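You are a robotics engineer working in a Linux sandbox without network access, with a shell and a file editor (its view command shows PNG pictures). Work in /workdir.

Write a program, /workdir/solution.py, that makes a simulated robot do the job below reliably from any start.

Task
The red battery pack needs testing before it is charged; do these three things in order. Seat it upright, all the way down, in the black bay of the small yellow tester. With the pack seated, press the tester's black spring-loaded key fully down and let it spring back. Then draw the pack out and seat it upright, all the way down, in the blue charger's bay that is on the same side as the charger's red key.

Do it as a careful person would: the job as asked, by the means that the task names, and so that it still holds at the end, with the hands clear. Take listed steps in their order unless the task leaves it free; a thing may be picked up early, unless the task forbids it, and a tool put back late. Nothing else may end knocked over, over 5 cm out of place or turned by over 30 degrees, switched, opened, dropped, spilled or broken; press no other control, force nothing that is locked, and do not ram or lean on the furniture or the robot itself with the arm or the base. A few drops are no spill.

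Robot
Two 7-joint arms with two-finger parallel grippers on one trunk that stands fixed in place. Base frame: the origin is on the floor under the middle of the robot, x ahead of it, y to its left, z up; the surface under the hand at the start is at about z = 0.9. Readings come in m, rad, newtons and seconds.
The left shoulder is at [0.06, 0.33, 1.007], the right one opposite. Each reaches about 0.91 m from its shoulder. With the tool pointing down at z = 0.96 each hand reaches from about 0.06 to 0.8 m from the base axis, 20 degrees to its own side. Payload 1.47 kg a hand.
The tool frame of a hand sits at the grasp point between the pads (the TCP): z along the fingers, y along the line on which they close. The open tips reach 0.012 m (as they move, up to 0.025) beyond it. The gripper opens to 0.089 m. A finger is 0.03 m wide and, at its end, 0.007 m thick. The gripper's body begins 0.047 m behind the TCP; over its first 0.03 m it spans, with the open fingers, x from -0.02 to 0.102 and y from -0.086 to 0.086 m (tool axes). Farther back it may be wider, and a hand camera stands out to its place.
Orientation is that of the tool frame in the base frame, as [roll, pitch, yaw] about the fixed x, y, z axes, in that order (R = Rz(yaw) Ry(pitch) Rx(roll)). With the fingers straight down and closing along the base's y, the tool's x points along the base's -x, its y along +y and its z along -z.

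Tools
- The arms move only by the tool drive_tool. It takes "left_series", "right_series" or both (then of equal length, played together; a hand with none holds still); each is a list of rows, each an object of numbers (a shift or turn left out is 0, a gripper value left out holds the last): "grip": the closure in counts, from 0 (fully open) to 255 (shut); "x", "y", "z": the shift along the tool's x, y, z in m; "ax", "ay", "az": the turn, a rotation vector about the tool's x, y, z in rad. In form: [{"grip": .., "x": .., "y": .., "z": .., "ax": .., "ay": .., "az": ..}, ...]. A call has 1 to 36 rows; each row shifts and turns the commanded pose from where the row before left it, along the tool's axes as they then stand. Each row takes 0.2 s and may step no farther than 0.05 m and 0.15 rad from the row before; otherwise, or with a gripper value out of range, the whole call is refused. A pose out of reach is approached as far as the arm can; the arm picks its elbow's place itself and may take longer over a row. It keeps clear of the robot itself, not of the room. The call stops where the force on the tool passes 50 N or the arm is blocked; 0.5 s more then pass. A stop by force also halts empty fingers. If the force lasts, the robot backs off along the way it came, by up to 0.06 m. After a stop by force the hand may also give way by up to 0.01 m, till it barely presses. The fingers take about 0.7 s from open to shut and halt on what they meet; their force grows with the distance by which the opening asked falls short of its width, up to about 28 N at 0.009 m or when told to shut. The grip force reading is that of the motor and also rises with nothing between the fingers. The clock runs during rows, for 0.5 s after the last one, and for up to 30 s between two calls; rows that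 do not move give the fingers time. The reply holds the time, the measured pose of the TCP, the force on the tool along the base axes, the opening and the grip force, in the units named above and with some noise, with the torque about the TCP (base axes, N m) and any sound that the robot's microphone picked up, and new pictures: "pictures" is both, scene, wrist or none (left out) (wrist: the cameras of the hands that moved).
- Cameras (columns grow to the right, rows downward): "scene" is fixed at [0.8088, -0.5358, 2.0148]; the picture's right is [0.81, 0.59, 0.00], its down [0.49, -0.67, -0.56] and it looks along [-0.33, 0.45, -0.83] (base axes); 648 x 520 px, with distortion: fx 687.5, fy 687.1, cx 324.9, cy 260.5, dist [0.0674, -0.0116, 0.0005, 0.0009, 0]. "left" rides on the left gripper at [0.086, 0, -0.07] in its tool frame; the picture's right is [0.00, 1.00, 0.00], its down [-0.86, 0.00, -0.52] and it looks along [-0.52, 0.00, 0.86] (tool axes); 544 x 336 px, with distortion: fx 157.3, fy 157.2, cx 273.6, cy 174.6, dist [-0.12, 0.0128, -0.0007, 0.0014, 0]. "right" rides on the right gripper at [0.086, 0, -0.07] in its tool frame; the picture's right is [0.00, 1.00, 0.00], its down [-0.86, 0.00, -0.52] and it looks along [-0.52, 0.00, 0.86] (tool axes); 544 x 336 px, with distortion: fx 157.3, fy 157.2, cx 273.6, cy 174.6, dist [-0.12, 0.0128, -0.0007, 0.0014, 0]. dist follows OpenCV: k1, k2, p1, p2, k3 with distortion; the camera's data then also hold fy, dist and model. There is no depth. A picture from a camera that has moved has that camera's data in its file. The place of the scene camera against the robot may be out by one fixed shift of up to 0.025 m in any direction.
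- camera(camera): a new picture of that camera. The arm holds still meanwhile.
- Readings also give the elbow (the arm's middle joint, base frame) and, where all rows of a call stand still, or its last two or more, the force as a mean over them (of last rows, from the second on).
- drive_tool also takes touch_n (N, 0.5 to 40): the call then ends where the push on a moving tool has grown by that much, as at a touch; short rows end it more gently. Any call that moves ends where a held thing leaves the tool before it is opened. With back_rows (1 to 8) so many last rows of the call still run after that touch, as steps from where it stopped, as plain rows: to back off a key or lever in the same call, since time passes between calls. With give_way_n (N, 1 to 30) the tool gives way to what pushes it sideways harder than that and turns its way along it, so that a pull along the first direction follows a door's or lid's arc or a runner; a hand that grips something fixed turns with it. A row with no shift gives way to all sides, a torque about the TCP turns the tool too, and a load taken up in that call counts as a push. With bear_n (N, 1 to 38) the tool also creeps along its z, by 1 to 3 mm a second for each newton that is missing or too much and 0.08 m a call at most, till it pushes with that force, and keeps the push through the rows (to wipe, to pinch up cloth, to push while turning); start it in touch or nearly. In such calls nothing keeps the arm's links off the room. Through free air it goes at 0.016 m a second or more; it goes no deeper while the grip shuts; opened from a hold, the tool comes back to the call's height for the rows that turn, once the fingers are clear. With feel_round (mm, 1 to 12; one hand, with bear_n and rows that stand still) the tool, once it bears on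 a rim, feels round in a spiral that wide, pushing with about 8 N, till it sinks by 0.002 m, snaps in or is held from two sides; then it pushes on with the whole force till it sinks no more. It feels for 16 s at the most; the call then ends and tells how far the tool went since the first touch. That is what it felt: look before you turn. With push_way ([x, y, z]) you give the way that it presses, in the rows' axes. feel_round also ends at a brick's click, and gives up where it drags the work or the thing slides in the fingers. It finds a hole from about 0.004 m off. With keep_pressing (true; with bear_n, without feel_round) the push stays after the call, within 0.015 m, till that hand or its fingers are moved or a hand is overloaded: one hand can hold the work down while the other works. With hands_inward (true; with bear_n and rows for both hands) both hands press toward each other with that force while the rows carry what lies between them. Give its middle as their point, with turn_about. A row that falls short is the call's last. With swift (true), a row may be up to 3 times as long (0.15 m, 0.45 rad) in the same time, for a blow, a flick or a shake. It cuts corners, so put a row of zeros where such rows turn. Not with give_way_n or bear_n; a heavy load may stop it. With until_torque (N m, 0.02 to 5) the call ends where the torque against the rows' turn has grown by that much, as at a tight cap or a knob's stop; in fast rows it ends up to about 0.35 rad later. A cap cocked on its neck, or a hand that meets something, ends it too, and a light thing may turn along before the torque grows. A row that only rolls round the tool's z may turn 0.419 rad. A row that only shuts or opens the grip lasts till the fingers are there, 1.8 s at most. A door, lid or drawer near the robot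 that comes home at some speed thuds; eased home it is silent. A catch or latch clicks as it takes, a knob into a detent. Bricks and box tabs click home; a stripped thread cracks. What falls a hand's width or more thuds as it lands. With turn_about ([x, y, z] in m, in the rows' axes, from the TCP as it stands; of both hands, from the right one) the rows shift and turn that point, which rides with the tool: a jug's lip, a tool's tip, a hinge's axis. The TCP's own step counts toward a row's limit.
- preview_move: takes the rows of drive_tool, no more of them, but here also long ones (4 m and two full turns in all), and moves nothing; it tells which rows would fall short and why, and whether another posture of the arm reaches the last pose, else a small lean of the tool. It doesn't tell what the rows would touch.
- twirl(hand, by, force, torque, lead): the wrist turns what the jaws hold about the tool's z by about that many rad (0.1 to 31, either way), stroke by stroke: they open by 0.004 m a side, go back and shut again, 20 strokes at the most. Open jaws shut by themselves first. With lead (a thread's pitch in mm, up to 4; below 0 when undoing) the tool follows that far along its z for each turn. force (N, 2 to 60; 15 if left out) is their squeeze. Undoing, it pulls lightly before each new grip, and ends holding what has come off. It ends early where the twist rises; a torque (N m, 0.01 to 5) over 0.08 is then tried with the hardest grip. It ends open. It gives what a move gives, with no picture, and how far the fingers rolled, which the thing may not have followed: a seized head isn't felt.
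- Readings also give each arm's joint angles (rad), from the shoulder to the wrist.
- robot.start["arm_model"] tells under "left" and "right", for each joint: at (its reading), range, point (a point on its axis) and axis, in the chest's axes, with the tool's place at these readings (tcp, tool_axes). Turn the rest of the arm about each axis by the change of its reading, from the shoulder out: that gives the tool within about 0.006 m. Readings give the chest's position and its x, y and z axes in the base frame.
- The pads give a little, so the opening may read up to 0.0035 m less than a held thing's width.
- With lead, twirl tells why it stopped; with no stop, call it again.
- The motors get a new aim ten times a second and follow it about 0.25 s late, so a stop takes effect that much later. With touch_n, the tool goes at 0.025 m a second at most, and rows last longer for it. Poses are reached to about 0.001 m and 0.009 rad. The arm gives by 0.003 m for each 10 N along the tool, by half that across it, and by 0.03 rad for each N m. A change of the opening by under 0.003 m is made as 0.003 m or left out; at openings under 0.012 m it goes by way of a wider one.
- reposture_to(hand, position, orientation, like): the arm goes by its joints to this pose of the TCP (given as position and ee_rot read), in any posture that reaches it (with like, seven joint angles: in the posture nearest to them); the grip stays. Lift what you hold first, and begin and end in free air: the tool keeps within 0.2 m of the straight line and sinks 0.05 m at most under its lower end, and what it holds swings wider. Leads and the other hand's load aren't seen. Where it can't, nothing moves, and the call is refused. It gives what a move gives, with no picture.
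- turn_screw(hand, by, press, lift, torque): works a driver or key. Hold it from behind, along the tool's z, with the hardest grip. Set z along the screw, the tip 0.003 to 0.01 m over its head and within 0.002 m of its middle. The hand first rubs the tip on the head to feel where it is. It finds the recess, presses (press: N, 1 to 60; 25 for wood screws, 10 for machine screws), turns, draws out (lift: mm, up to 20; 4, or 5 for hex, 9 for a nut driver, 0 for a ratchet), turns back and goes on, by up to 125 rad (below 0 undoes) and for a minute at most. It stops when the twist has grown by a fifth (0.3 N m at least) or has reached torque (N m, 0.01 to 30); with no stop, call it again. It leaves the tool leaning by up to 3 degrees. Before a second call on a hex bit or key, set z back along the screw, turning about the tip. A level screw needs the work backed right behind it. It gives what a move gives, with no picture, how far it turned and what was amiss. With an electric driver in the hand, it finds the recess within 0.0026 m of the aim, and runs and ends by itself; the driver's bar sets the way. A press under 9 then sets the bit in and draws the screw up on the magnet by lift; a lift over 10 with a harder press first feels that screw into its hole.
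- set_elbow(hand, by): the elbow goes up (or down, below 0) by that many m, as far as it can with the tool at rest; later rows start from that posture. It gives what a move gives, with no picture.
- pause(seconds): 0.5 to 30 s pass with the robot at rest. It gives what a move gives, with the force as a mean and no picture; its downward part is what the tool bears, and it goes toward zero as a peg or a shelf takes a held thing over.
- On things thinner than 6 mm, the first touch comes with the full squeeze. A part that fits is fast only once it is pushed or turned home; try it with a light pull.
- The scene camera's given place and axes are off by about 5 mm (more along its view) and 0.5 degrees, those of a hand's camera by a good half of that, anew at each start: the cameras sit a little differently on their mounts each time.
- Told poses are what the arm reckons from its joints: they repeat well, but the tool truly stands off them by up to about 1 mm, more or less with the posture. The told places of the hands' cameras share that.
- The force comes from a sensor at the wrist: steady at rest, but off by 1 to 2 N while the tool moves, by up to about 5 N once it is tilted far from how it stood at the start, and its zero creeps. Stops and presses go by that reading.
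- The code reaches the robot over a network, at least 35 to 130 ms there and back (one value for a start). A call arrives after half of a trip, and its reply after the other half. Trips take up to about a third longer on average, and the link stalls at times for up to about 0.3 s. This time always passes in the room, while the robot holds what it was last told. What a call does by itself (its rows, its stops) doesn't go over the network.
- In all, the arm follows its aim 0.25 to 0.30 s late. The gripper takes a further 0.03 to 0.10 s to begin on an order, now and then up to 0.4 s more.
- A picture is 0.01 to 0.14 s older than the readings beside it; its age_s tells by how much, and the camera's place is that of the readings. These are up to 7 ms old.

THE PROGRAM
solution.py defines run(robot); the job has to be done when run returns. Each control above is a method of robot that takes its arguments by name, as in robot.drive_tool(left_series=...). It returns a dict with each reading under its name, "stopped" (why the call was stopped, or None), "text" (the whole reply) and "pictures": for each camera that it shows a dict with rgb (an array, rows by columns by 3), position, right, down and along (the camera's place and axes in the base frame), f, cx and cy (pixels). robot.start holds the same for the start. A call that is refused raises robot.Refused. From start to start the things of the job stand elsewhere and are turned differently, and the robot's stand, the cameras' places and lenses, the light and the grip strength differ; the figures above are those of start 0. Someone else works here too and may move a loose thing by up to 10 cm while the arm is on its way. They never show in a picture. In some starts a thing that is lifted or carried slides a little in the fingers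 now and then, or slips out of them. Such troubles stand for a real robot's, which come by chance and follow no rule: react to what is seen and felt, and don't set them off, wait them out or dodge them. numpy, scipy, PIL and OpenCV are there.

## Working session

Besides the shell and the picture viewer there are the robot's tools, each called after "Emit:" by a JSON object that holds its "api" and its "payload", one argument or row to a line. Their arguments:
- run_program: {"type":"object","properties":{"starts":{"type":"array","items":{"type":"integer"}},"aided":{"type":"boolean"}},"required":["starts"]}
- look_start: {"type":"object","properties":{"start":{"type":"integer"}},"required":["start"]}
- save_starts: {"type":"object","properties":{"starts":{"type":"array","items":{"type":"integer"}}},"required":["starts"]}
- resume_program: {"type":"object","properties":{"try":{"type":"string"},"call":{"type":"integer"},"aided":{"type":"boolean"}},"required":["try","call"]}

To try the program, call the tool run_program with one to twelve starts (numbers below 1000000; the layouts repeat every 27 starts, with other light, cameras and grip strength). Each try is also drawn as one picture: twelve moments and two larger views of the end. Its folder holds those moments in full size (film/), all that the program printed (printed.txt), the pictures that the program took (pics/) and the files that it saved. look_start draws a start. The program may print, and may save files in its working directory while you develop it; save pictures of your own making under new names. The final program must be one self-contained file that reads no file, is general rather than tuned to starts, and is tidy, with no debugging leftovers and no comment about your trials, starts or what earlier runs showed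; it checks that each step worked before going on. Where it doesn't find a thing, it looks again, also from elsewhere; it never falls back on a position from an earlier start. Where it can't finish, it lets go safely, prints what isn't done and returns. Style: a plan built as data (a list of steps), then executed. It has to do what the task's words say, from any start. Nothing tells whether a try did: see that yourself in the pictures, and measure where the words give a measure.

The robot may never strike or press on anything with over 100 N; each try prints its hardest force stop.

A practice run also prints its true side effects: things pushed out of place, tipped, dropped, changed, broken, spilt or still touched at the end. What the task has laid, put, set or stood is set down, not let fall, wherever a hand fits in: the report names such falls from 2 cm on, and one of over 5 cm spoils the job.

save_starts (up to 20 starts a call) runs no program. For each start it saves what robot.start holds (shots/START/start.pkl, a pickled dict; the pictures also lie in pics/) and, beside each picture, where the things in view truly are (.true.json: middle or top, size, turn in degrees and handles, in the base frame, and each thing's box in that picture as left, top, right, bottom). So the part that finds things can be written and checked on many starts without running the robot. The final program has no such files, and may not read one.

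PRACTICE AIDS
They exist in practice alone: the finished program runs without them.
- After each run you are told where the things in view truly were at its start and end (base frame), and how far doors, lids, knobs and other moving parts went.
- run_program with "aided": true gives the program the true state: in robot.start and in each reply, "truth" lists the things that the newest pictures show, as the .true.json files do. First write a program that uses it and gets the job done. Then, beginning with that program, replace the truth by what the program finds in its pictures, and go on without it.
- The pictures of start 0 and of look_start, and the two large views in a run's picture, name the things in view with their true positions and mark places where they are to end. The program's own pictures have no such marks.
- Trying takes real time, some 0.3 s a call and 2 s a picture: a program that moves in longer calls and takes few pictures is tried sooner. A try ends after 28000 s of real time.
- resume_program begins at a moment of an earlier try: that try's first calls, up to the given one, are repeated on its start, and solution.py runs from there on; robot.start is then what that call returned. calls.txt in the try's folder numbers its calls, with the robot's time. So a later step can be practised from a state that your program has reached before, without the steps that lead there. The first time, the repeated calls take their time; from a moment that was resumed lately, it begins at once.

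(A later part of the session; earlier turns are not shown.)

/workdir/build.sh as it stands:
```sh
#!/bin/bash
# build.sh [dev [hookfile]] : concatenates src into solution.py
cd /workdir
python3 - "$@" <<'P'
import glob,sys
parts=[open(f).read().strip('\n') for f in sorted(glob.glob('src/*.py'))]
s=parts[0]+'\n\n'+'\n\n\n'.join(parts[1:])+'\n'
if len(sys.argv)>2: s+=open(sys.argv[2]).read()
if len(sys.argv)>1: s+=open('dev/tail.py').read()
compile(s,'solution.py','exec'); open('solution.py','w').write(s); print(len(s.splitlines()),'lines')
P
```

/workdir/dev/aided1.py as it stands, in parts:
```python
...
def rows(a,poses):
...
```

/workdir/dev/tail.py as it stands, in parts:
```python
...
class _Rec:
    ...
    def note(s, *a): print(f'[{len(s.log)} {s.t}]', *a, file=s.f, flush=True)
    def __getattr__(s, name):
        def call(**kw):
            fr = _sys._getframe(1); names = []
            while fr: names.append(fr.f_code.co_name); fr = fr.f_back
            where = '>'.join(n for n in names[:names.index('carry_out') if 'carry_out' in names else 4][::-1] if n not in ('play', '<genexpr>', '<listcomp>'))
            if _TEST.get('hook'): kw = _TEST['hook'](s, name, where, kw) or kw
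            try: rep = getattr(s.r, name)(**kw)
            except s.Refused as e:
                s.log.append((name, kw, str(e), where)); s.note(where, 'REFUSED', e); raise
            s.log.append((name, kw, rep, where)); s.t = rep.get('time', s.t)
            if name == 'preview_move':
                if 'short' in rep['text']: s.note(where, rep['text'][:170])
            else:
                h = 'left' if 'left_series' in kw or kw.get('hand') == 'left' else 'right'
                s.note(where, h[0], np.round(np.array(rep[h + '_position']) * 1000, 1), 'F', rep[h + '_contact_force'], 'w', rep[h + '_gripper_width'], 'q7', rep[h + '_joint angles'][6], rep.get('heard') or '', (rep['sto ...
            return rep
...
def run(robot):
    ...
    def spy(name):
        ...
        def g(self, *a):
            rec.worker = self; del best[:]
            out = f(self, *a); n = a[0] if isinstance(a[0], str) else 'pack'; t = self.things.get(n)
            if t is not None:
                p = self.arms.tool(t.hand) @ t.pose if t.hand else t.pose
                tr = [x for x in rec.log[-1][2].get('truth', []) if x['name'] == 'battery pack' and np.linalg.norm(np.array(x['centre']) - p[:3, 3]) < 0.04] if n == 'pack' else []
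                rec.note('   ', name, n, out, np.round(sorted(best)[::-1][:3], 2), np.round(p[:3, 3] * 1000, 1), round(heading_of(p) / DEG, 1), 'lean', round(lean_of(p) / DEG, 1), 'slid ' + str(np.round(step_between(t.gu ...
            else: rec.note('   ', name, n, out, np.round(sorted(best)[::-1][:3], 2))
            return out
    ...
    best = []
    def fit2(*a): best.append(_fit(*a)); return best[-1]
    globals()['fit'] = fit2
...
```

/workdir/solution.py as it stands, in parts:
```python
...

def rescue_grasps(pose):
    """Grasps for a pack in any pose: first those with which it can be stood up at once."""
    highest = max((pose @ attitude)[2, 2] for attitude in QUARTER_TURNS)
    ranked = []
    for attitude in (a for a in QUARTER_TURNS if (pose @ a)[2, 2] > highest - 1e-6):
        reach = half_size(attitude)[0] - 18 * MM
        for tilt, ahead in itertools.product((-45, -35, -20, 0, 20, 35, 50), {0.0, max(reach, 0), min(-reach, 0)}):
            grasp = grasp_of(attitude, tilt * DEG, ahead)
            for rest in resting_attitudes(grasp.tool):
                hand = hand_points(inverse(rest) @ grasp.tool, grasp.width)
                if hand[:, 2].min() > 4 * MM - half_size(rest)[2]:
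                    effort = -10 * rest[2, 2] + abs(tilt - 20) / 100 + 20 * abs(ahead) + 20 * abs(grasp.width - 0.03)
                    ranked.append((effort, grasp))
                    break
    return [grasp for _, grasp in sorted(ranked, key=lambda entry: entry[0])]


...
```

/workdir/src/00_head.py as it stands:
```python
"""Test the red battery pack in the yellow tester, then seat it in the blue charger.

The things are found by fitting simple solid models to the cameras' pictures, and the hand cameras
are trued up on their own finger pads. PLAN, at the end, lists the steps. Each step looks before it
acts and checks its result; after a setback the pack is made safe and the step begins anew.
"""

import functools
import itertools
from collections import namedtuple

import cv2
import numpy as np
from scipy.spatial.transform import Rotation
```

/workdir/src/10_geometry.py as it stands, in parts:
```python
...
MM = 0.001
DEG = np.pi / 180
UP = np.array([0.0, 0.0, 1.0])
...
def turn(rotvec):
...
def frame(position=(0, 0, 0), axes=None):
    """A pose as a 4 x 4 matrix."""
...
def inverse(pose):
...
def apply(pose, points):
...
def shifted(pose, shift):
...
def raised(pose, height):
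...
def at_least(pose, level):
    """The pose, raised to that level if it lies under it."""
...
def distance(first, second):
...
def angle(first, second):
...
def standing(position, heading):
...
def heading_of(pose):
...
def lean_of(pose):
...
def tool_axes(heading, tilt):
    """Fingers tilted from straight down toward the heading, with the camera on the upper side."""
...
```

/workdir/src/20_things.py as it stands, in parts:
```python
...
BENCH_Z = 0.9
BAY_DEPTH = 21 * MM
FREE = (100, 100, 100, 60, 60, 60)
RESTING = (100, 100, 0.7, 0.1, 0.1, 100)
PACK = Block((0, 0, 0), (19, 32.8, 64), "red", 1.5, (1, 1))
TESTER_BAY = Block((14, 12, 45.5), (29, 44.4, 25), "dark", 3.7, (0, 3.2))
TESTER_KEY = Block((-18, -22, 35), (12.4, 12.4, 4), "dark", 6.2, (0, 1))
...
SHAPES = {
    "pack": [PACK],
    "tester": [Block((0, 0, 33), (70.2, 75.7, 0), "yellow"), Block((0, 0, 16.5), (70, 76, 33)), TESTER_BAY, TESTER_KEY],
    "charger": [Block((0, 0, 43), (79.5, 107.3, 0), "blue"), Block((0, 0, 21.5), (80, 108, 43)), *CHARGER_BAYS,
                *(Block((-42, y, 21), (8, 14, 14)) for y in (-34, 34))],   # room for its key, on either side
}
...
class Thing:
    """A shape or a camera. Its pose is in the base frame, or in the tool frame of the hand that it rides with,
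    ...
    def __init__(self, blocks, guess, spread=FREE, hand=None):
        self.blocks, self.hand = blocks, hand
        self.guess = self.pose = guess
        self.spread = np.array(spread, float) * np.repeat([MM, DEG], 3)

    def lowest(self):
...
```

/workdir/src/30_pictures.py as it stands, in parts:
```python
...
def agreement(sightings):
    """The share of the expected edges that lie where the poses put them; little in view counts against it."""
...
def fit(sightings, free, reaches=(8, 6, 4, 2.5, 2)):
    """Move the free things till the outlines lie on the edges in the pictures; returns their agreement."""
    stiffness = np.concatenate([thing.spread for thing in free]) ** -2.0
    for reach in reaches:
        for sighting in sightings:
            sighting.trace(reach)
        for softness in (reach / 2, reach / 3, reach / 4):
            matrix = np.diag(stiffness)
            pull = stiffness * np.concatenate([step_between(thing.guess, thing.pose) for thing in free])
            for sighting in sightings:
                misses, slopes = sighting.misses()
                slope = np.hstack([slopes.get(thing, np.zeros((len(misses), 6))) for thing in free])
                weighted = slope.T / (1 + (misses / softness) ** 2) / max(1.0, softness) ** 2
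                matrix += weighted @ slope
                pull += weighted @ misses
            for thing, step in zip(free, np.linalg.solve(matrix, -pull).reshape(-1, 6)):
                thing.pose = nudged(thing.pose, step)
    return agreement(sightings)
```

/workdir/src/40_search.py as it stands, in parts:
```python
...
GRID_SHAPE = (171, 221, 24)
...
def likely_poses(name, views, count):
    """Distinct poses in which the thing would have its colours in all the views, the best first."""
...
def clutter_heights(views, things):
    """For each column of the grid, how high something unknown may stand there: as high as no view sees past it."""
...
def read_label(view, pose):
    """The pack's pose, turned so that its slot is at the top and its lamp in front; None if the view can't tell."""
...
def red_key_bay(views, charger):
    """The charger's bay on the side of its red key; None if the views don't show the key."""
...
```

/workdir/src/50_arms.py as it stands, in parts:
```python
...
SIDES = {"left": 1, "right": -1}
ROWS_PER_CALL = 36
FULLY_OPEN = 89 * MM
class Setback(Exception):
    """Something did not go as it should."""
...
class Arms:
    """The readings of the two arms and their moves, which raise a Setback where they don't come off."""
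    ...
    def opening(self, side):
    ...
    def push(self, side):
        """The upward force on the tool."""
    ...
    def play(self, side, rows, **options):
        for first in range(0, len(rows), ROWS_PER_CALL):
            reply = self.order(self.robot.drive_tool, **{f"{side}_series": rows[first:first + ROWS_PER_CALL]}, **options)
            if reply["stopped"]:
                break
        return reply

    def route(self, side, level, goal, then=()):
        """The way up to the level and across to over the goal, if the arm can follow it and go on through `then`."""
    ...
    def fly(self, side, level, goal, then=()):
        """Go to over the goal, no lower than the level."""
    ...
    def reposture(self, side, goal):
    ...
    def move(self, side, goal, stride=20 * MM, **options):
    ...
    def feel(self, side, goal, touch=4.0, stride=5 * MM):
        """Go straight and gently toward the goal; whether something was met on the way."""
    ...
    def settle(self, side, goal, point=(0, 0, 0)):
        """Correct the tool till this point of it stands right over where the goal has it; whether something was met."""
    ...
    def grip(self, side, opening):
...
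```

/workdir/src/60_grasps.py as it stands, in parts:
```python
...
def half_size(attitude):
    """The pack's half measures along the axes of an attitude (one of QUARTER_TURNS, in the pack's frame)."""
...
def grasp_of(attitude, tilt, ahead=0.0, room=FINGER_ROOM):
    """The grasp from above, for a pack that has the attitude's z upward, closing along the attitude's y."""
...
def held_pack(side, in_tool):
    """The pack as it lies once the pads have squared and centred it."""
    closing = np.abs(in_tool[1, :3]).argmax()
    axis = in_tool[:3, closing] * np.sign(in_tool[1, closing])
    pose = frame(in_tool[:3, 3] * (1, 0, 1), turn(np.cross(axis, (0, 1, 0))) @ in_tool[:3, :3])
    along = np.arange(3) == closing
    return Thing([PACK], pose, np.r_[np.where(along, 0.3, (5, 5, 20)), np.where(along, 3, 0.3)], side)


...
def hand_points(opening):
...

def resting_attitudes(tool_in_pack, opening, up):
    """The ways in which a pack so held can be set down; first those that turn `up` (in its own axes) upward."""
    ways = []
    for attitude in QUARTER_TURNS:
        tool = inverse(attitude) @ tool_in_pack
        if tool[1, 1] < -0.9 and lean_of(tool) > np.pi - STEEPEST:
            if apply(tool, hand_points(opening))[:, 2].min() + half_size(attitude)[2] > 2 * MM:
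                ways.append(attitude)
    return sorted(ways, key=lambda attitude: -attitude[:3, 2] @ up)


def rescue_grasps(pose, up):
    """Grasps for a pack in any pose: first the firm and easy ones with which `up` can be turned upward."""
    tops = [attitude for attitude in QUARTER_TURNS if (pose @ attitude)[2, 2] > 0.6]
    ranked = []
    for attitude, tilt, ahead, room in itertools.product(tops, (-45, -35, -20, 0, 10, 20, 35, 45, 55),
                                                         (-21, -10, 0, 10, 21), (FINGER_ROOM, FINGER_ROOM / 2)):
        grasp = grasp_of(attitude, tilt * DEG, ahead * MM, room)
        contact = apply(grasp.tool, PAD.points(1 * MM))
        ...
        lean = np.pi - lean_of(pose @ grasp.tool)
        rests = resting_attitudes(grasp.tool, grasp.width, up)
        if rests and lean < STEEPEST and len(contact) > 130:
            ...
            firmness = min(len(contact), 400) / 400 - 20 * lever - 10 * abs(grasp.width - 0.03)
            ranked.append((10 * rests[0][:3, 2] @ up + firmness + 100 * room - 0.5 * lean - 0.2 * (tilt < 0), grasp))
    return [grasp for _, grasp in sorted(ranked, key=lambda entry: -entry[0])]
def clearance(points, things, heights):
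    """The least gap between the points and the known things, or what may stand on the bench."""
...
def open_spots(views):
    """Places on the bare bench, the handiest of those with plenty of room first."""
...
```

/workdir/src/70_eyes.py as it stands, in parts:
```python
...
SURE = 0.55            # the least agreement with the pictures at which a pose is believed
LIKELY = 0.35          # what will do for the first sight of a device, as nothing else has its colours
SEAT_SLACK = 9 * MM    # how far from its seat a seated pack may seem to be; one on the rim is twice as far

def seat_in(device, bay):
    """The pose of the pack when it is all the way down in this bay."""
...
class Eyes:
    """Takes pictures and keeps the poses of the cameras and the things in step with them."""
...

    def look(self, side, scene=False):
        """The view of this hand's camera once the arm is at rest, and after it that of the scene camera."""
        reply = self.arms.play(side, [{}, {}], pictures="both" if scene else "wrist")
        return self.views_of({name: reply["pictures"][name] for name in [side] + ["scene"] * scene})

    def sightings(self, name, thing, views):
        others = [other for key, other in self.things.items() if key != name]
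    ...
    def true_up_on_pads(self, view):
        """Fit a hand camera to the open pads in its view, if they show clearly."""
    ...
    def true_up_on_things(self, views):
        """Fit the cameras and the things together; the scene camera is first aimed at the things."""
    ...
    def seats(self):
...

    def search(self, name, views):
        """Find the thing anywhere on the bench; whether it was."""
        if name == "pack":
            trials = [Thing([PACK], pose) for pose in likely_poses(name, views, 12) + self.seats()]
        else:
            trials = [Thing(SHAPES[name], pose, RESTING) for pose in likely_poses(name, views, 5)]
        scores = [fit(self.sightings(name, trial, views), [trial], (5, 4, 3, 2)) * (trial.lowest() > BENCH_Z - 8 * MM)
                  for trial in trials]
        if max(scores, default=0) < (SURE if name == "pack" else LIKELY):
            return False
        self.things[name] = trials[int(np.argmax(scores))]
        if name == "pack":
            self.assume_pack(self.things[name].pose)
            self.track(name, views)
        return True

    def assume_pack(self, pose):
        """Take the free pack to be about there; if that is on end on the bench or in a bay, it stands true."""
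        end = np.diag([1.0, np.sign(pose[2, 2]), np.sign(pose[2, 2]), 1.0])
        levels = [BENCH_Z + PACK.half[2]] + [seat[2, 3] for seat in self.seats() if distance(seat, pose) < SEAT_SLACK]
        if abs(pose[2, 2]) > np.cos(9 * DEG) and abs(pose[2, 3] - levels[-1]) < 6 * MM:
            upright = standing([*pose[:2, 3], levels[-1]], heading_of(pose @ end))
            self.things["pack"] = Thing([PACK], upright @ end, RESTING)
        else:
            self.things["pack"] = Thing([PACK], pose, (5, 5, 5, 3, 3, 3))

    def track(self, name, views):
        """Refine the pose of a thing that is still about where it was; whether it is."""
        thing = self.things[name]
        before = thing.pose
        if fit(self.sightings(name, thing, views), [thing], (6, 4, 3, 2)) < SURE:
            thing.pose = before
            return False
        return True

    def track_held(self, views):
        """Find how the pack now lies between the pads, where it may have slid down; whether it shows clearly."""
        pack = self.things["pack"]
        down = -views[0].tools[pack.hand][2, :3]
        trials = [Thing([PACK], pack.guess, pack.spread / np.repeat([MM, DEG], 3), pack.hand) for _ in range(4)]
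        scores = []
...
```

View /workdir/start0/pics/000_scene.png

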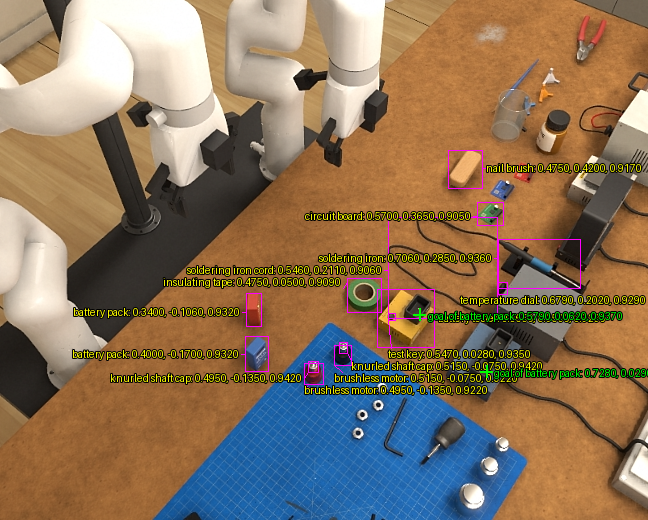

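```bash
cd /workdir && python3 - <<'P'
import re
def sub(path, old, new):
    s=open(path).read(); assert s.count(old)==1,(path,old,s.count(old)); open(path,'w').write(s.replace(old,new))
g='src/60_grasps.py'
sub(g,'''def resting_attitudes(tool_in_pack, opening, up):
    """The ways in which a pack so held can be set down; first those that turn `up` (in its own axes) upward."""''','''def resting_attitudes(tool_in_pack, opening):
    """The ways in which a pack so held can be set down, the most nearly upright first."""''')
sub(g,'key=lambda attitude: -attitude[:3, 2] @ up)','key=lambda attitude: -attitude[2, 2])')
sub(g,'''def rescue_grasps(pose, up):
    """Grasps for a pack in any pose: first the firm and easy ones with which `up` can be turned upward."""''','''def rescue_grasps(pose):
    """Grasps for a pack in any pose: first the firm and easy ones with which it can be stood upright."""''')
sub(g,'resting_attitudes(grasp.tool, grasp.width, up)','resting_attitudes(grasp.tool, grasp.width)')
sub(g,'10 * rests[0][:3, 2] @ up + firmness','10 * rests[0][2, 2] + firmness')
sub(g,'np.where(along, 3, 0.3)], side)','np.where(along, 5, 0.3)], side)')

t='src/20_things.py'
sub(t,'''RESTING = (100, 100, 0.7, 0.1, 0.1, 100)
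''','''RESTING = (100, 100, 0.7, 0.1, 0.1, 100)
ASKEW = (5, 5, 5, 3, 3, 3)
''')
sub(t,'''        self.blocks, self.hand = blocks, hand
        self.guess = self.pose = guess
        self.spread = np.array(spread, float) * np.repeat([MM, DEG], 3)
''','''        self.blocks, self.spread, self.hand = blocks, spread, hand
        self.guess = self.pose = guess
''')
sub('src/30_pictures.py','''    stiffness = np.concatenate([thing.spread for thing in free]) ** -2.0
''','''    stiffness = np.concatenate([thing.spread * np.repeat([MM, DEG], 3) for thing in free]) ** -2.0
''')

e='src/70_eyes.py'
s=open(e).read()
s=s[:s.index('    def search(self')]+'''    def search(self, name, views):
        """Find the thing anywhere on the bench; whether it was."""
        def score(trial):
            agreed = fit(self.sightings(name, trial, views), [trial], (5, 4, 3, 2))
            return agreed * (trial.lowest() > BENCH_Z - 8 * MM)

        if name == "pack":
            trials = [Thing([PACK], pose) for pose in likely_poses(name, views, 12) + self.seats()]
        else:
            trials = [Thing(SHAPES[name], pose, RESTING) for pose in likely_poses(name, views, 5)]
        scores = [score(trial) for trial in trials]
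        if max(scores, default=0) < (SURE if name == "pack" else LIKELY):
            return False
        found = trials[int(np.argmax(scores))]
        if name == "pack":
            on_end = self.pack_on_end(found.pose)
            found = on_end if score(on_end) > max(scores) - 0.1 else Thing([PACK], found.pose, ASKEW)
        self.things[name] = found
        return True

    def pack_on_end(self, pose):
        """The free pack, standing true at about that pose, on the bench or in a bay."""
        end = frame(axes=turn([np.pi * (pose[2, 2] < 0), 0, 0]))
        levels = [BENCH_Z + PACK.half[2]] + [seat[2, 3] for seat in self.seats() if distance(seat, pose) < SEAT_SLACK]
        return Thing([PACK], standing([*pose[:2, 3], levels[-1]], heading_of(pose @ end)) @ end, RESTING)

    def track(self, name, views, others=()):
        """Refine the pose of a thing that is still about where it was; whether it is. Other views may help."""
        thing = self.things[name]
        before = thing.pose
        sightings = self.sightings(name, thing, [*views, *others])
        fit(sightings, [thing], (6, 4, 3, 2))
        if agreement(sightings[:len(views)]) < (LIKELY if others else SURE):
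            thing.pose = before
            return False
        return True

    def track_held(self, views):
        """Find how the pack now lies between the pads, where it may have slid and swung; whether it shows clearly."""
        pack = self.things["pack"]
        down = -views[0].tools[pack.hand][2, :3]
        trials, scores = [], []
        for slide, swing in ((0, 0), (8, 0), (16, 0), (24, 0), (16, 14), (16, -14), (24, 14), (24, -14)):
            trial = Thing([PACK], pack.guess, pack.spread, pack.hand)
            trial.pose = frame(axes=turn([0, swing * DEG, 0])) @ shifted(pack.guess, slide * MM * down)
            trials.append(trial)
            agreed = fit(self.sightings("pack", trial, views), [trial], (6, 4, 3, 2))
            scores.append(agreed - 0.002 * (slide + abs(swing)))
        if max(scores) >= 0.45:
            pack.pose = trials[int(np.argmax(scores))].pose
        return max(scores) >= 0.45
'''
s=s.replace('''LIKELY = 0.35          # what will do for the first sight of a device, as nothing else has its colours
''','''LIKELY = 0.35          # what will do for a thing that other views bear out, or whose colours nothing else has
''')
open(e,'w').write(s)
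P
cat > src/80_worker.py <<'P'
# ---------------------------------------------------------------- the skills

TRAVEL_Z = 1.065   # the TCP crosses the bench no lower than this
CARRY_Z = 1.005    # and what it holds no lower than this
LOOK_Z = 1.01      # the TCP's height for a close look with the fingers straight down
LOOKOUTS = ((0.48, 0.15, 1.12), (0.58, 0.12, 1.15), (0.38, 0.22, 1.14))   # of the left hand; the right one mirrors it
PARKING_PLACE = (0.30, 0.42, 1.18)
SEATING_TILTS = (25, 35, 46, 54)
PROBES = ((0, 0), (0, 0), (2.2, 0), (-2.2, 0), (4.4, 0), (-4.4, 0), (0, 2), (0, -2))   # mm, to find a missed bay
PAD_CORNER = np.array([-13.5, 0, 25]) * MM   # the point of the shut fingers that presses the key
KEY_FORCE = 9.0                              # N, well over what the key's spring takes


class Worker:
    """The skills that the plan is made of."""

    def __init__(self, robot):
        self.arms = Arms(robot)
        self.eyes = Eyes(self.arms)
        self.things = self.eyes.things
        self.views = self.eyes.first_views   # those that show the bench as it now is
        self.lookouts = itertools.cycle(LOOKOUTS)
        self.trued_up = False
        self.side = "left"
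        self.bays = {"tester": TESTER_BAY}
        self.grasp = None
        self.tried = []                      # the tool's poses for all the grasps so far

    # -- getting about

    def holding(self):
        return "pack" in self.things and self.things["pack"].hand is not None

    def level(self):
        """The height at which the working hand clears everything, with what it holds."""
        if not self.holding():
            return TRAVEL_Z
        return max(TRAVEL_Z, CARRY_Z + np.linalg.norm(apply(self.things["pack"].pose, PACK.vertices), axis=1).max())

    def reaches(self, tool):
        """Whether the working hand can come down to this pose from above."""
        return self.arms.route(self.side, self.level(), tool, [tool]) is not None

    def fly_over(self, tool):
        self.arms.fly(self.side, self.level(), tool, [tool])

    def rise(self):
        self.arms.move(self.side, at_least(self.arms.tool(self.side), self.level()))

    def withdraw(self, side, place, tilt):
        """Take an empty hand to a place on its own side, if need be by a change of posture."""
        goal = frame(np.array(place) * (1, SIDES[side], 1), tool_axes(0, tilt))
        if distance(self.arms.tool(side), goal) < 10 * MM:
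            return
        try:
            self.arms.fly(side, TRAVEL_Z + 40 * MM, goal)
        except Setback:
            self.arms.move(side, at_least(self.arms.tool(side), TRAVEL_Z + 0.1))
            self.arms.reposture(side, at_least(goal, TRAVEL_Z + 0.1))

    def use(self, side):
        """Make this the working hand, with the other out of its way."""
        self.side = side
        self.withdraw(next(other for other in SIDES if other != side), PARKING_PLACE, 0)

    def sides_for(self, *poses):
        return sorted(SIDES, key=lambda side: -SIDES[side] * sum(pose[1, 3] for pose in poses))

    # -- looking

    def look_round(self):
        """Gather the views of all the cameras, with both hands open at the next lookout."""
        place, order = next(self.lookouts), sorted(SIDES, key=lambda side: side != self.side)
        for side in order:
            self.withdraw(side, place, 30 * DEG)
            self.arms.grip(side, FULLY_OPEN)
        views = self.eyes.look(order[0]) + self.eyes.look(order[1], scene=True)
        self.views += views
        for side, view in zip(order, views):
            if side not in self.eyes.pads:
                self.eyes.true_up_on_pads(view)

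    def survey(self):
        """Find the tester, the charger and the pack, from other places too where one doesn't show."""
        self.things.clear()
        if not self.views:
            self.look_round()
        for looks_left in reversed(range(len(LOOKOUTS))):
            self.look_round()
            if looks_left and len(self.eyes.pads) < len(SIDES):
                continue
            views = [view for view in self.views if self.trued_up or view.camera.hand]
            if all([name in self.things or self.eyes.search(name, views) for name in ("tester", "charger", "pack")]):
                self.bays["charger"] = self.bays.get("charger") or red_key_bay(views, self.things["charger"])
                if self.bays["charger"]:
                    if not self.trued_up:
                        self.eyes.true_up_on_things(self.views)
                        self.trued_up = True
                    return
        missing = [name for name in SHAPES if name not in self.things]
        raise Setback(f"the {missing[0]} is not to be seen" if missing else "the charger's red key is not to be seen")

    def confirm(self, name, view):
        """Refine the pose of a free thing, which has to be about where it was; one view can't place what is askew."""
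        others = [other for other in self.views if other is not view and self.things[name].spread is ASKEW]
        if not self.eyes.track(name, [view], others):
            raise Setback(f"the {name} is no longer where it was")

    def look_at(self, name):
        views = self.eyes.look(self.side)
        self.confirm(name, views[0])
        return views

    def study_pack(self):
        """Look at the pack's label from close by, to learn its top and its poles; whether it could be read."""
        pose = self.things["pack"].pose
        faces = sorted((pose[:3, 0], -pose[:3, 0]), key=lambda normal: -normal @ (0.3, 0, 1))
        over = [*pose[:2, 3], max(LOOK_Z, apply(pose, PACK.vertices)[:, 2].max() + 45 * MM)]
        for tilt, normal in itertools.product((0, 30 * DEG), faces):
            tool = frame(over, tool_axes(np.arctan2(normal[1], normal[0] + 0.5 * normal[2]), tilt))
            if normal[2] > -0.5 and self.reaches(tool):
                self.fly_over(tool)
                self.arms.feel(self.side, tool)
                views = self.eyes.look(self.side, scene=True)
                self.views += views
                if self.things["pack"].spread is ASKEW or not self.eyes.track("pack", views[:1]):
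                    self.eyes.search("pack", self.views)
                    self.confirm("pack", views[0])
                read = read_label(views[0], self.things["pack"].pose)
                if read is not None:
                    self.things["pack"].guess = self.things["pack"].pose = read
                    return True
        return False

    def seat_of(self, name):
        return seat_in(self.things[name], self.bays[name])

    def is_seated(self, name):
        pack, seat = self.things["pack"], self.seat_of(name)
        return not pack.hand and distance(pack.pose, seat) < SEAT_SLACK and abs(pack.pose[2, 2]) > np.cos(5 * DEG)

    # -- handling the pack

    def has_room(self, tool, grasp, heights):
        """Whether the hand, opened as for the grasp, would stand clear of everything in this pose."""
        things = [thing for thing in self.things.values() if not thing.hand]
        return clearance(apply(tool, hand_points(grasp.opening)), things, heights) > 2 * MM

    def take(self, grasp):
        """Grip the pack and lift it clear."""
        def tool():
            return self.things["pack"].pose @ grasp.tool

        self.grasp = grasp
        self.tried.append(tool())
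        self.fly_over(tool())
        self.arms.grip(self.side, grasp.opening)
        self.look_at("pack")
        self.arms.move(self.side, at_least(tool(), self.arms.tool(self.side)[2, 3]))
        self.arms.feel(self.side, tool())
        if distance(self.arms.tool(self.side), tool()) > 7 * MM:
            raise Setback("the fingers met something on the way down to the pack")
        if self.things["pack"].spread is RESTING:
            self.look_at("pack")
        self.arms.settle(self.side, at_least(tool(), self.arms.tool(self.side)[2, 3] - 2 * MM))
        self.things["pack"] = held_pack(self.side, inverse(self.arms.tool(self.side)) @ self.things["pack"].pose)
        self.arms.grip(self.side, 0)
        if abs(self.arms.opening(self.side) - grasp.width) > 4 * MM:
            self.release()
            raise Setback("the fingers did not close on the pack")
        self.rise()
        self.look_at_hold()

    def look_at_hold(self, scene=False):
        """Check that the pack is still in the hand, and see how it lies there."""
        views = self.eyes.look(self.side, scene)
        if self.arms.opening(self.side) < 12 * MM:
            raise Setback("the pack has slipped out")
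        self.eyes.track_held(views)
        return views

    def release(self):
        pose = self.arms.tool(self.side) @ self.things["pack"].pose
        self.arms.grip(self.side, self.grasp.opening)
        self.things["pack"] = Thing([PACK], pose, ASKEW)
        self.rise()

    def lay_down(self, pose):
        """Lower the held pack toward this pose till it rests, and let go."""
        def tool():
            return pose @ inverse(self.things["pack"].pose)

        self.fly_over(tool())
        self.look_at_hold()
        self.fly_over(tool())
        if not self.arms.feel(self.side, raised(tool(), 8 * MM)):
            self.arms.feel(self.side, raised(tool(), -30 * MM), stride=2 * MM)
        self.release()

    def set_down(self):
        """Put the held pack on an open spot of the bench, upright if the grasp allows it and turned to be taken again."""
        self.rise()
        views = self.views + self.look_at_hold(scene=True)
        heights = clutter_heights(views, [thing for thing in self.things.values() if not thing.hand])
        tool_in_pack = inverse(self.things["pack"].pose)
        spots = open_spots(views)[:8]
        for attitude, spot in itertools.product(resting_attitudes(tool_in_pack, self.grasp.opening), spots):
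            poses = [standing(spot + half_size(attitude)[2] * UP, heading * DEG) @ inverse(attitude)
                     for heading in range(0, 360, 45)]
            for pose in sorted(poses, key=lambda pose: 3 * pose[0, 2] - pose[0, 0]):
                if self.has_room(pose @ tool_in_pack, self.grasp, heights) and self.reaches(pose @ tool_in_pack):
                    self.lay_down(pose)
                    return
        raise Setback("there is no spot within reach for the pack")

    def take_for_seating(self, name, sides, heights):
        """Take the upright pack with a grasp that also reaches into this device's bay; whether there is one."""
        for side in sides:
            self.use(side)
            for grasp in (grasp_of(frame(), tilt * DEG) for tilt in SEATING_TILTS):
                tool, seated = self.things["pack"].pose @ grasp.tool, self.seat_of(name) @ grasp.tool
                farthest = shifted(at_least(seated, TRAVEL_Z + 20 * MM), (10 * MM, 0, 0))
                if (self.has_room(tool, grasp, heights) and self.reaches(tool)
                        and self.arms.route(side, TRAVEL_Z, farthest, [seated])):
                    self.take(grasp)
                    return True
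        return False

    def take_anyhow(self, heights):
        """Take a fallen or ill-placed pack with the best grasp that has room; those already tried come last."""
        def times_tried(grasp):
            return sum(distance(tool, pose @ grasp.tool) < 8 * MM and angle(tool, pose @ grasp.tool) < 15 * DEG
                       for tool in self.tried)

        pose = self.things["pack"].pose
        grasps = [grasp for grasp in rescue_grasps(pose) if self.has_room(pose @ grasp.tool, grasp, heights)]
        for side in self.sides_for(pose):
            self.use(side)
            out_of_reach = []
            for grasp in sorted(grasps, key=times_tried):
                if all(angle(grasp.tool, tool) > DEG for tool in out_of_reach):
                    if self.reaches(pose @ grasp.tool):
                        self.take(grasp)
                        return
                    out_of_reach.append(grasp.tool)
        raise Setback("the hands can't get at the pack")

    def fetch(self, name):
        """Take the pack so that it can go into this device's bay. A fallen or ill-placed pack is first stood well."""
        sides = self.sides_for(self.things["pack"].pose, self.seat_of(name))
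        known = self.is_seated("tester")
        if known:
            self.things["pack"] = self.eyes.pack_on_end(self.seat_of("tester"))
        else:
            self.use(sides[0])
            known = self.study_pack()
        heights = clutter_heights(self.views, self.things.values())
        if not (known and lean_of(self.things["pack"].pose) < 20 * DEG and self.take_for_seating(name, sides, heights)):
            self.take_anyhow(heights)
            self.set_down()
            raise Setback("the pack had to be set down anew")

    def insert(self, name):
        """Lower the held pack into the device's bay till it meets the floor."""
        def tool(height, aside=(0, 0)):
            return self.seat_of(name) @ frame([*np.array(aside) * MM, height]) @ inverse(self.things["pack"].pose)

        def height():
            return (self.arms.tool(self.side) @ self.things["pack"].pose)[2, 3] - self.seat_of(name)[2, 3]

        def look():
            views = self.look_at_hold(scene=True)
            if not (self.eyes.track(name, views[:1]) or self.eyes.search(name, views)):
                raise Setback(f"the {name} is no longer to be seen")

        self.fly_over(at_least(tool(0, (-60, 0)), self.level()))
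        look()
        for _ in range(3):
            self.fly_over(tool(0))
            look()
            if np.linalg.norm((self.arms.tool(self.side) - tool(0))[:2, 3]) < 8 * MM:
                break
        foot = apply(self.things["pack"].pose, -PACK.half[2] * UP)
        self.arms.feel(self.side, tool(BAY_DEPTH + 12 * MM))
        for aside in PROBES:
            if height() < BAY_DEPTH + 8 * MM:
                self.arms.move(self.side, raised(self.arms.tool(self.side), BAY_DEPTH + 10 * MM - height()))
            look()
            above = tool(BAY_DEPTH + 5 * MM, aside)
            if self.arms.feel(self.side, above, stride=2 * MM) or self.arms.settle(self.side, above, foot):
                continue
            for touch in (3.5, 7.0):
                met = self.arms.feel(self.side, raised(self.arms.tool(self.side), -height() - 8 * MM), touch, 2 * MM)
                if height() < 3 * MM and met:
                    return
                if height() > BAY_DEPTH - 3 * MM:
                    break
        raise Setback(f"the pack does not go down in the {name}'s bay")

    def check_seated(self, name):
        """Look from above whether the free pack stands upright and all the way down in the device's bay."""
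        views = self.look_at(name)
        self.things["pack"] = Thing([PACK], self.seat_of(name), (5, 5, 3, 1, 1, 5))
        if not (self.eyes.track("pack", views) and self.is_seated(name)):
            raise Setback(f"the pack is not seated in the {name}")

    # -- the steps

    def seat(self, name):
        if not self.is_seated(name):
            self.fetch(name)
            self.insert(name)
            self.release()
            self.check_seated(name)

    def press_key(self):
        """Press the tester's key with a corner of the shut fingers till it clicks and stops, and let it up."""
        def tool(heading, tilt):
            top = TESTER_KEY.centre + TESTER_KEY.half[2] * UP
            return self.things["tester"].pose @ frame(top, tool_axes(heading * DEG, tilt * DEG)) @ frame(-PAD_CORNER)

        def press(depth, stride, **options):
            reply = self.arms.move(self.side, raised(self.arms.tool(self.side), -depth), stride, **options)
            return str(reply.get("heard"))

        self.seat("tester")
        for side, way in itertools.product(self.sides_for(self.seat_of("tester"), self.arms.tool(self.side)),
                                           ((-15, 30), (-15, 45), (90, 30))):
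            self.use(side)
            if self.reaches(tool(*way)):
                break
        self.fly_over(tool(*way))
        self.arms.grip(self.side, 0)
        self.check_seated("tester")
        above = raised(tool(*way), 6 * MM)
        self.arms.move(self.side, at_least(above, self.arms.tool(self.side)[2, 3]))
        if self.arms.feel(self.side, above) or self.arms.settle(self.side, above, PAD_CORNER):
            raise Setback("the fingers met something on the way down to the key")
        rest = self.arms.push(self.side)
        sounds = press(16 * MM, 2 * MM, touch_n=5)
        for _ in range(6):
            if self.arms.push(self.side) - rest < KEY_FORCE:
                sounds += press(3 * MM, 1.5 * MM)
        down = "click" in sounds and self.arms.push(self.side) - rest >= KEY_FORCE
        self.arms.move(self.side, raised(self.arms.tool(self.side), 20 * MM), 4 * MM)
        self.rise()
        if not down:
            raise Setback("the key did not go fully down")
        self.check_seated("tester")

    def clear_hands(self):
        """Set down what is held, and take the working hand up and away."""
        self.arms.play(self.side, [{}])
        if self.holding() and self.arms.opening(self.side) > 12 * MM:
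            self.set_down()
        self.things.pop("pack", None)
        self.views = []
        self.rise()
        self.withdraw(self.side, LOOKOUTS[0], 30 * DEG)

    def let_go(self):
        """On giving up: clear the hands, if need be by putting the pack back where it was taken."""
        with contextlib.suppress(Setback):
            self.clear_hands()
        with contextlib.suppress(Setback):
            if self.holding():
                self.lay_down(self.tried[-1] @ inverse(self.grasp.tool))
P
cat > src/90_plan.py <<'P'
# ---------------------------------------------------------------- the plan

Step = namedtuple("Step", "words skill arguments")

PLAN = [
    Step("find the pack, the tester and the charger", Worker.survey, ()),
    Step("seat the pack in the tester", Worker.seat, ("tester",)),
    Step("press the tester's key", Worker.press_key, ()),
    Step("seat the pack in the charger, on the side of its red key", Worker.seat, ("charger",)),
    Step("clear the hands", Worker.clear_hands, ()),
]
ATTEMPTS = 15


def carry_out(step, worker):
    """Do the step; after a setback clear the hands, look again and begin it anew. Whether it was done."""
    for attempt in range(ATTEMPTS):
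        try:
            if attempt:
                worker.clear_hands()
                worker.survey()
            step.skill(worker, *step.arguments)
            return True
        except Setback as setback:
            print(f"Setback ({step.words}): {setback}")
    return False


def run(robot):
    worker = Worker(robot)
    for index, step in enumerate(PLAN):
        if not carry_out(step, worker):
            worker.let_go()
            print("Not done: " + "; ".join(left.words for left in PLAN[index:]))
            return
    print("Done: the pack is tested and seated in the charger.")
P
sed -i 's/^import functools$/import contextlib\nimport functools/' src/00_head.py
./build.sh && awk 'length>120{print FILENAME": "FNR": "length}' src/*.py
```

```text
1208 lines
src/50_arms.py: 59: 121
src/80_worker.py: 201: 122
```

```bash
cd /workdir && python3 - <<'P'
def sub(path, old, new, n=1):
    s=open(path).read(); assert s.count(old)==n,(path,old,s.count(old)); open(path,'w').write(s.replace(old,new))
w='src/80_worker.py'
sub(w,'.spread is ASKEW','.spread == ASKEW',2)
sub(w,'.spread is RESTING','.spread == RESTING')
sub(w,'''    def look_round(self):''','''    def look(self, side, scene=False):
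        views = self.eyes.look(side, scene)
        self.views += views
        return views

    def look_round(self):''')
sub(w,'''        views = self.eyes.look(order[0]) + self.eyes.look(order[1], scene=True)
        self.views += views
''','''        views = self.look(order[0]) + self.look(order[1], scene=True)
''')
sub(w,'''        views = self.eyes.look(self.side)
''','''        views = self.look(self.side)
''')
sub(w,'''                views = self.eyes.look(self.side, scene=True)
                self.views += views
''','''                views = self.look(self.side, scene=True)
''')
sub(w,'''        views = self.eyes.look(self.side, scene)
        if self.arms.opening''','''        views = self.look(self.side, scene)
        if self.arms.opening''')
sub(w,'''        views = self.views + self.look_at_hold(scene=True)
        heights = clutter_heights(views, ''','''        self.look_at_hold(scene=True)
        heights = clutter_heights(self.views, ''')
sub(w,'open_spots(views)[:8]','open_spots(self.views)[:8]')
sub(w,'"""Put the held pack on an open spot of the bench, upright if the grasp allows it and turned to be taken again."""','"""Put the held pack on an open spot of the bench: upright if the grasp allows, and easy to take again."""')
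sub('src/50_arms.py','''            reply = self.order(self.robot.drive_tool, **{f"{side}_series": rows[first:first + ROWS_PER_CALL]}, **options)
''','''            series = {f"{side}_series": rows[first:first + ROWS_PER_CALL]}
            reply = self.order(self.robot.drive_tool, **series, **options)
''')
sub('src/60_grasps.py','''np.r_[np.where(along, 0.3, (5, 5, 20)), np.where(along, 5, 0.3)], side)''','''(*np.where(along, 0.3, (5, 5, 20)), *np.where(along, 5, 0.3)), side)''')
sub('dev/tail.py',"('play', '<genexpr>', '<listcomp>')","('play', 'order', 'fly_over', '<genexpr>', '<listcomp>')")
s=open('dev/tail.py').read()
s=s.replace("            if _TEST.get('hook')","            where = where.replace('look>look', 'look')\n            if _TEST.get('hook')")
s=s.replace("'lean', round(lean_of(p) / DEG, 1),","'lean', round(lean_of(p) / DEG, 1), 'ASKEW' if t.spread == ASKEW else '',")
s=s.replace("""    def fit2(*a):""","""    _agr = agreement
    def agr2(s):
        v = _agr(s)
        if _sys._getframe(1).f_code.co_name == 'track': best[:] = [v]
        return v
    globals()['agreement'] = agr2
    def fit2(*a):""")
open('dev/tail.py','w').write(s)
P
cat > dev/drop.py <<'P'

def _hook(rec, name, where, kw):
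    st = _TEST.setdefault('st', {})
    if not st:
        rng = np.random.default_rng(int(abs(sum(rec.start['left_position']) + rec.start['right_position'][0]) * 1e5) + int(rec.start['pictures']['scene']['position'][0]*1e5))
        kind = rng.choice(['take>rise>move', 'take>rise>move', 'insert>fly'])
        st.update(kind=kind, n=int(rng.choice([1, 2, 2] if kind != 'insert>fly' else [1, 2, 3, 3, 4])), u=rng.random(), seen=0)
    if name == 'drive_tool' and where.endswith(st['kind']):
        st['seen'] += 1
        if st['seen'] == st['n']:
            key = next(k for k in kw if k.endswith('series')); rows = [dict(r) for r in kw[key]]
            k = int(st['u'] * len(rows)); rows = (rows[:k + 2] + [{}, {}])[:k + 3] + [{} for _ in range(5)]
            rows[k]['grip'] = 110; rows[k + 3]['grip'] = 255
            rec.note('DROP', st, k); print('practice drop', st['kind'], st['n'], round(st['u'], 2))
            return {**kw, key: rows[:36]}
_TEST = {'hook': _hook}
P
cat > dev/v1.py <<'P'
from lib2 import *
# rescue grasps for ideal poses on an empty bench
H=np.full(GRID_SHAPE[:2],0.9)
for nm,pose in dict(upright=standing((.4,0,.932),0), headdown=standing((.4,0,.932),0)@frame(axes=turn([np.pi,0,0])),
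   flat=standing((.4,0,.9095),0)@frame(axes=turn([0,-np.pi/2,0])), flat_back=standing((.4,0,.9095),np.pi)@frame(axes=turn([0,-np.pi/2,0])),side=standing((.4,0,.9164),0.5)@frame(axes=turn([np.pi/2,0,0]))).items():
    t=time.time(); G=rescue_grasps(pose); t1=time.time()-t
    ok=[g for g in G if clearance(apply(pose@g.tool,hand_points(g.opening)),[Thing([PACK],pose)],H)>2*MM]
    print(nm,len(G),len(ok),round(t1,2),round(time.time()-t-t1,2))
    for g in ok[:5]:
        T=pose@g.tool; r=resting_attitudes(g.tool,g.opening)
        print('   ',(T[:3,3]-pose[:3,3])*1000,'hd',round(heading_of(T@frame(axes=np.diag([1,-1,-1.])))/DEG),'z',T[:3,2],'w',round(g.width*1000),round(g.opening*1000),[int(a[2,2]) for a in r])
for t in SEATING_TILTS:
    g=grasp_of(frame(),t*DEG); print(t,g.tool[:3,3]*1000,clearance(apply(standing((.4,0,.932),0)@g.tool,hand_points(g.opening)),[Thing([PACK],standing((.4,0,.932),0))],H))
P
cd dev && OMP_NUM_THREADS=1 python3 v1.py
```

```text
upright 352 336 0.17 0.12
    [ 0.  0. 25.] hd -180 z [ 0.  0. -1.] w 33 49 [1]
    [ 0.  0. 25.] hd 0 z [ 0.  0. -1.] w 33 49 [1]
    [10.  0. 25.] hd -180 z [ 0.  0. -1.] w 33 49 [1]
    [-10.   0.  25.] hd -180 z [ 0.  0. -1.] w 33 49 [1]
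    [-10.   0.  25.] hd 0 z [ 0.  0. -1.] w 33 49 [1]
headdown 352 336 0.16 0.12
    [ 0.   24.54 23.54] hd -90 z [ 0.   -0.71 -0.71] w 19 35 [0, -1]
    [  0.   -24.54  23.54] hd 90 z [ 0.    0.71 -0.71] w 19 35 [0, -1]
    [  0.   -12.87  24.1 ] hd -90 z [ 0.    0.57 -0.82] w 19 35 [0, -1]
    [ 0.   12.87 24.1 ] hd 90 z [ 0.   -0.57 -0.82] w 19 35 [0, -1]
    [  0.   -25.1   22.87] hd 90 z [ 0.    0.82 -0.57] w 19 35 [0, -1]
flat 288 272 0.16 0.1
    [-2.87  0.   24.37] hd -180 z [ 0.57  0.   -0.82] w 33 49 [1, 0]
    [-4.1   0.   22.04] hd 0 z [ 0.82  0.   -0.57] w 33 49 [1, 0]
    [-13.54   0.    23.64] hd 0 z [ 0.71  0.   -0.71] w 33 49 [1, 0]
    [-14.1    0.    22.04] hd 0 z [ 0.82  0.   -0.57] w 33 49 [1, 0]
    [-12.87   0.    24.37] hd -180 z [ 0.57  0.   -0.82] w 33 49 [1, 0]
flat_back 288 272 0.16 0.09
    [ 2.87 -0.   24.37] hd 0 z [-0.57  0.   -0.82] w 33 49 [1, 0]
    [ 4.1  -0.   22.04] hd 180 z [-0.82  0.   -0.57] w 33 49 [1, 0]
    [13.54 -0.   23.64] hd 180 z [-0.71  0.   -0.71] w 33 49 [1, 0]
    [14.1  -0.   22.04] hd 180 z [-0.82  0.   -0.57] w 33 49 [1, 0]
    [12.87 -0.   24.37] hd 0 z [-0.57  0.   -0.82] w 33 49 [1, 0]
side 304 286 0.16 0.11
    [ 1.96 -3.59 15.14] hd 119 z [-0.39  0.72 -0.57] w 19 35 [1, 0]
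    [  6.49 -11.88  16.74] hd 119 z [-0.34  0.62 -0.71] w 19 35 [1, 0]
    [ 1.37 -2.52 17.47] hd -61 z [-0.27  0.5  -0.82] w 19 35 [1, 0]
    [  6.76 -12.37  15.14] hd 119 z [-0.39  0.72 -0.57] w 19 35 [1, 0]
    [  6.17 -11.29  17.47] hd -61 z [-0.27  0.5  -0.82] w 19 35 [1, 0]
25 [-2.11  0.   24.53] 0.008
35 [-2.87  0.   24.1 ] 0.008
46 [-3.6   0.   23.47] 0.008
54 [-4.05  0.   22.94] 0.008
```

```bash
cd /workdir && ./build.sh dev dev/drop.py
```

```text
1284 lines
```

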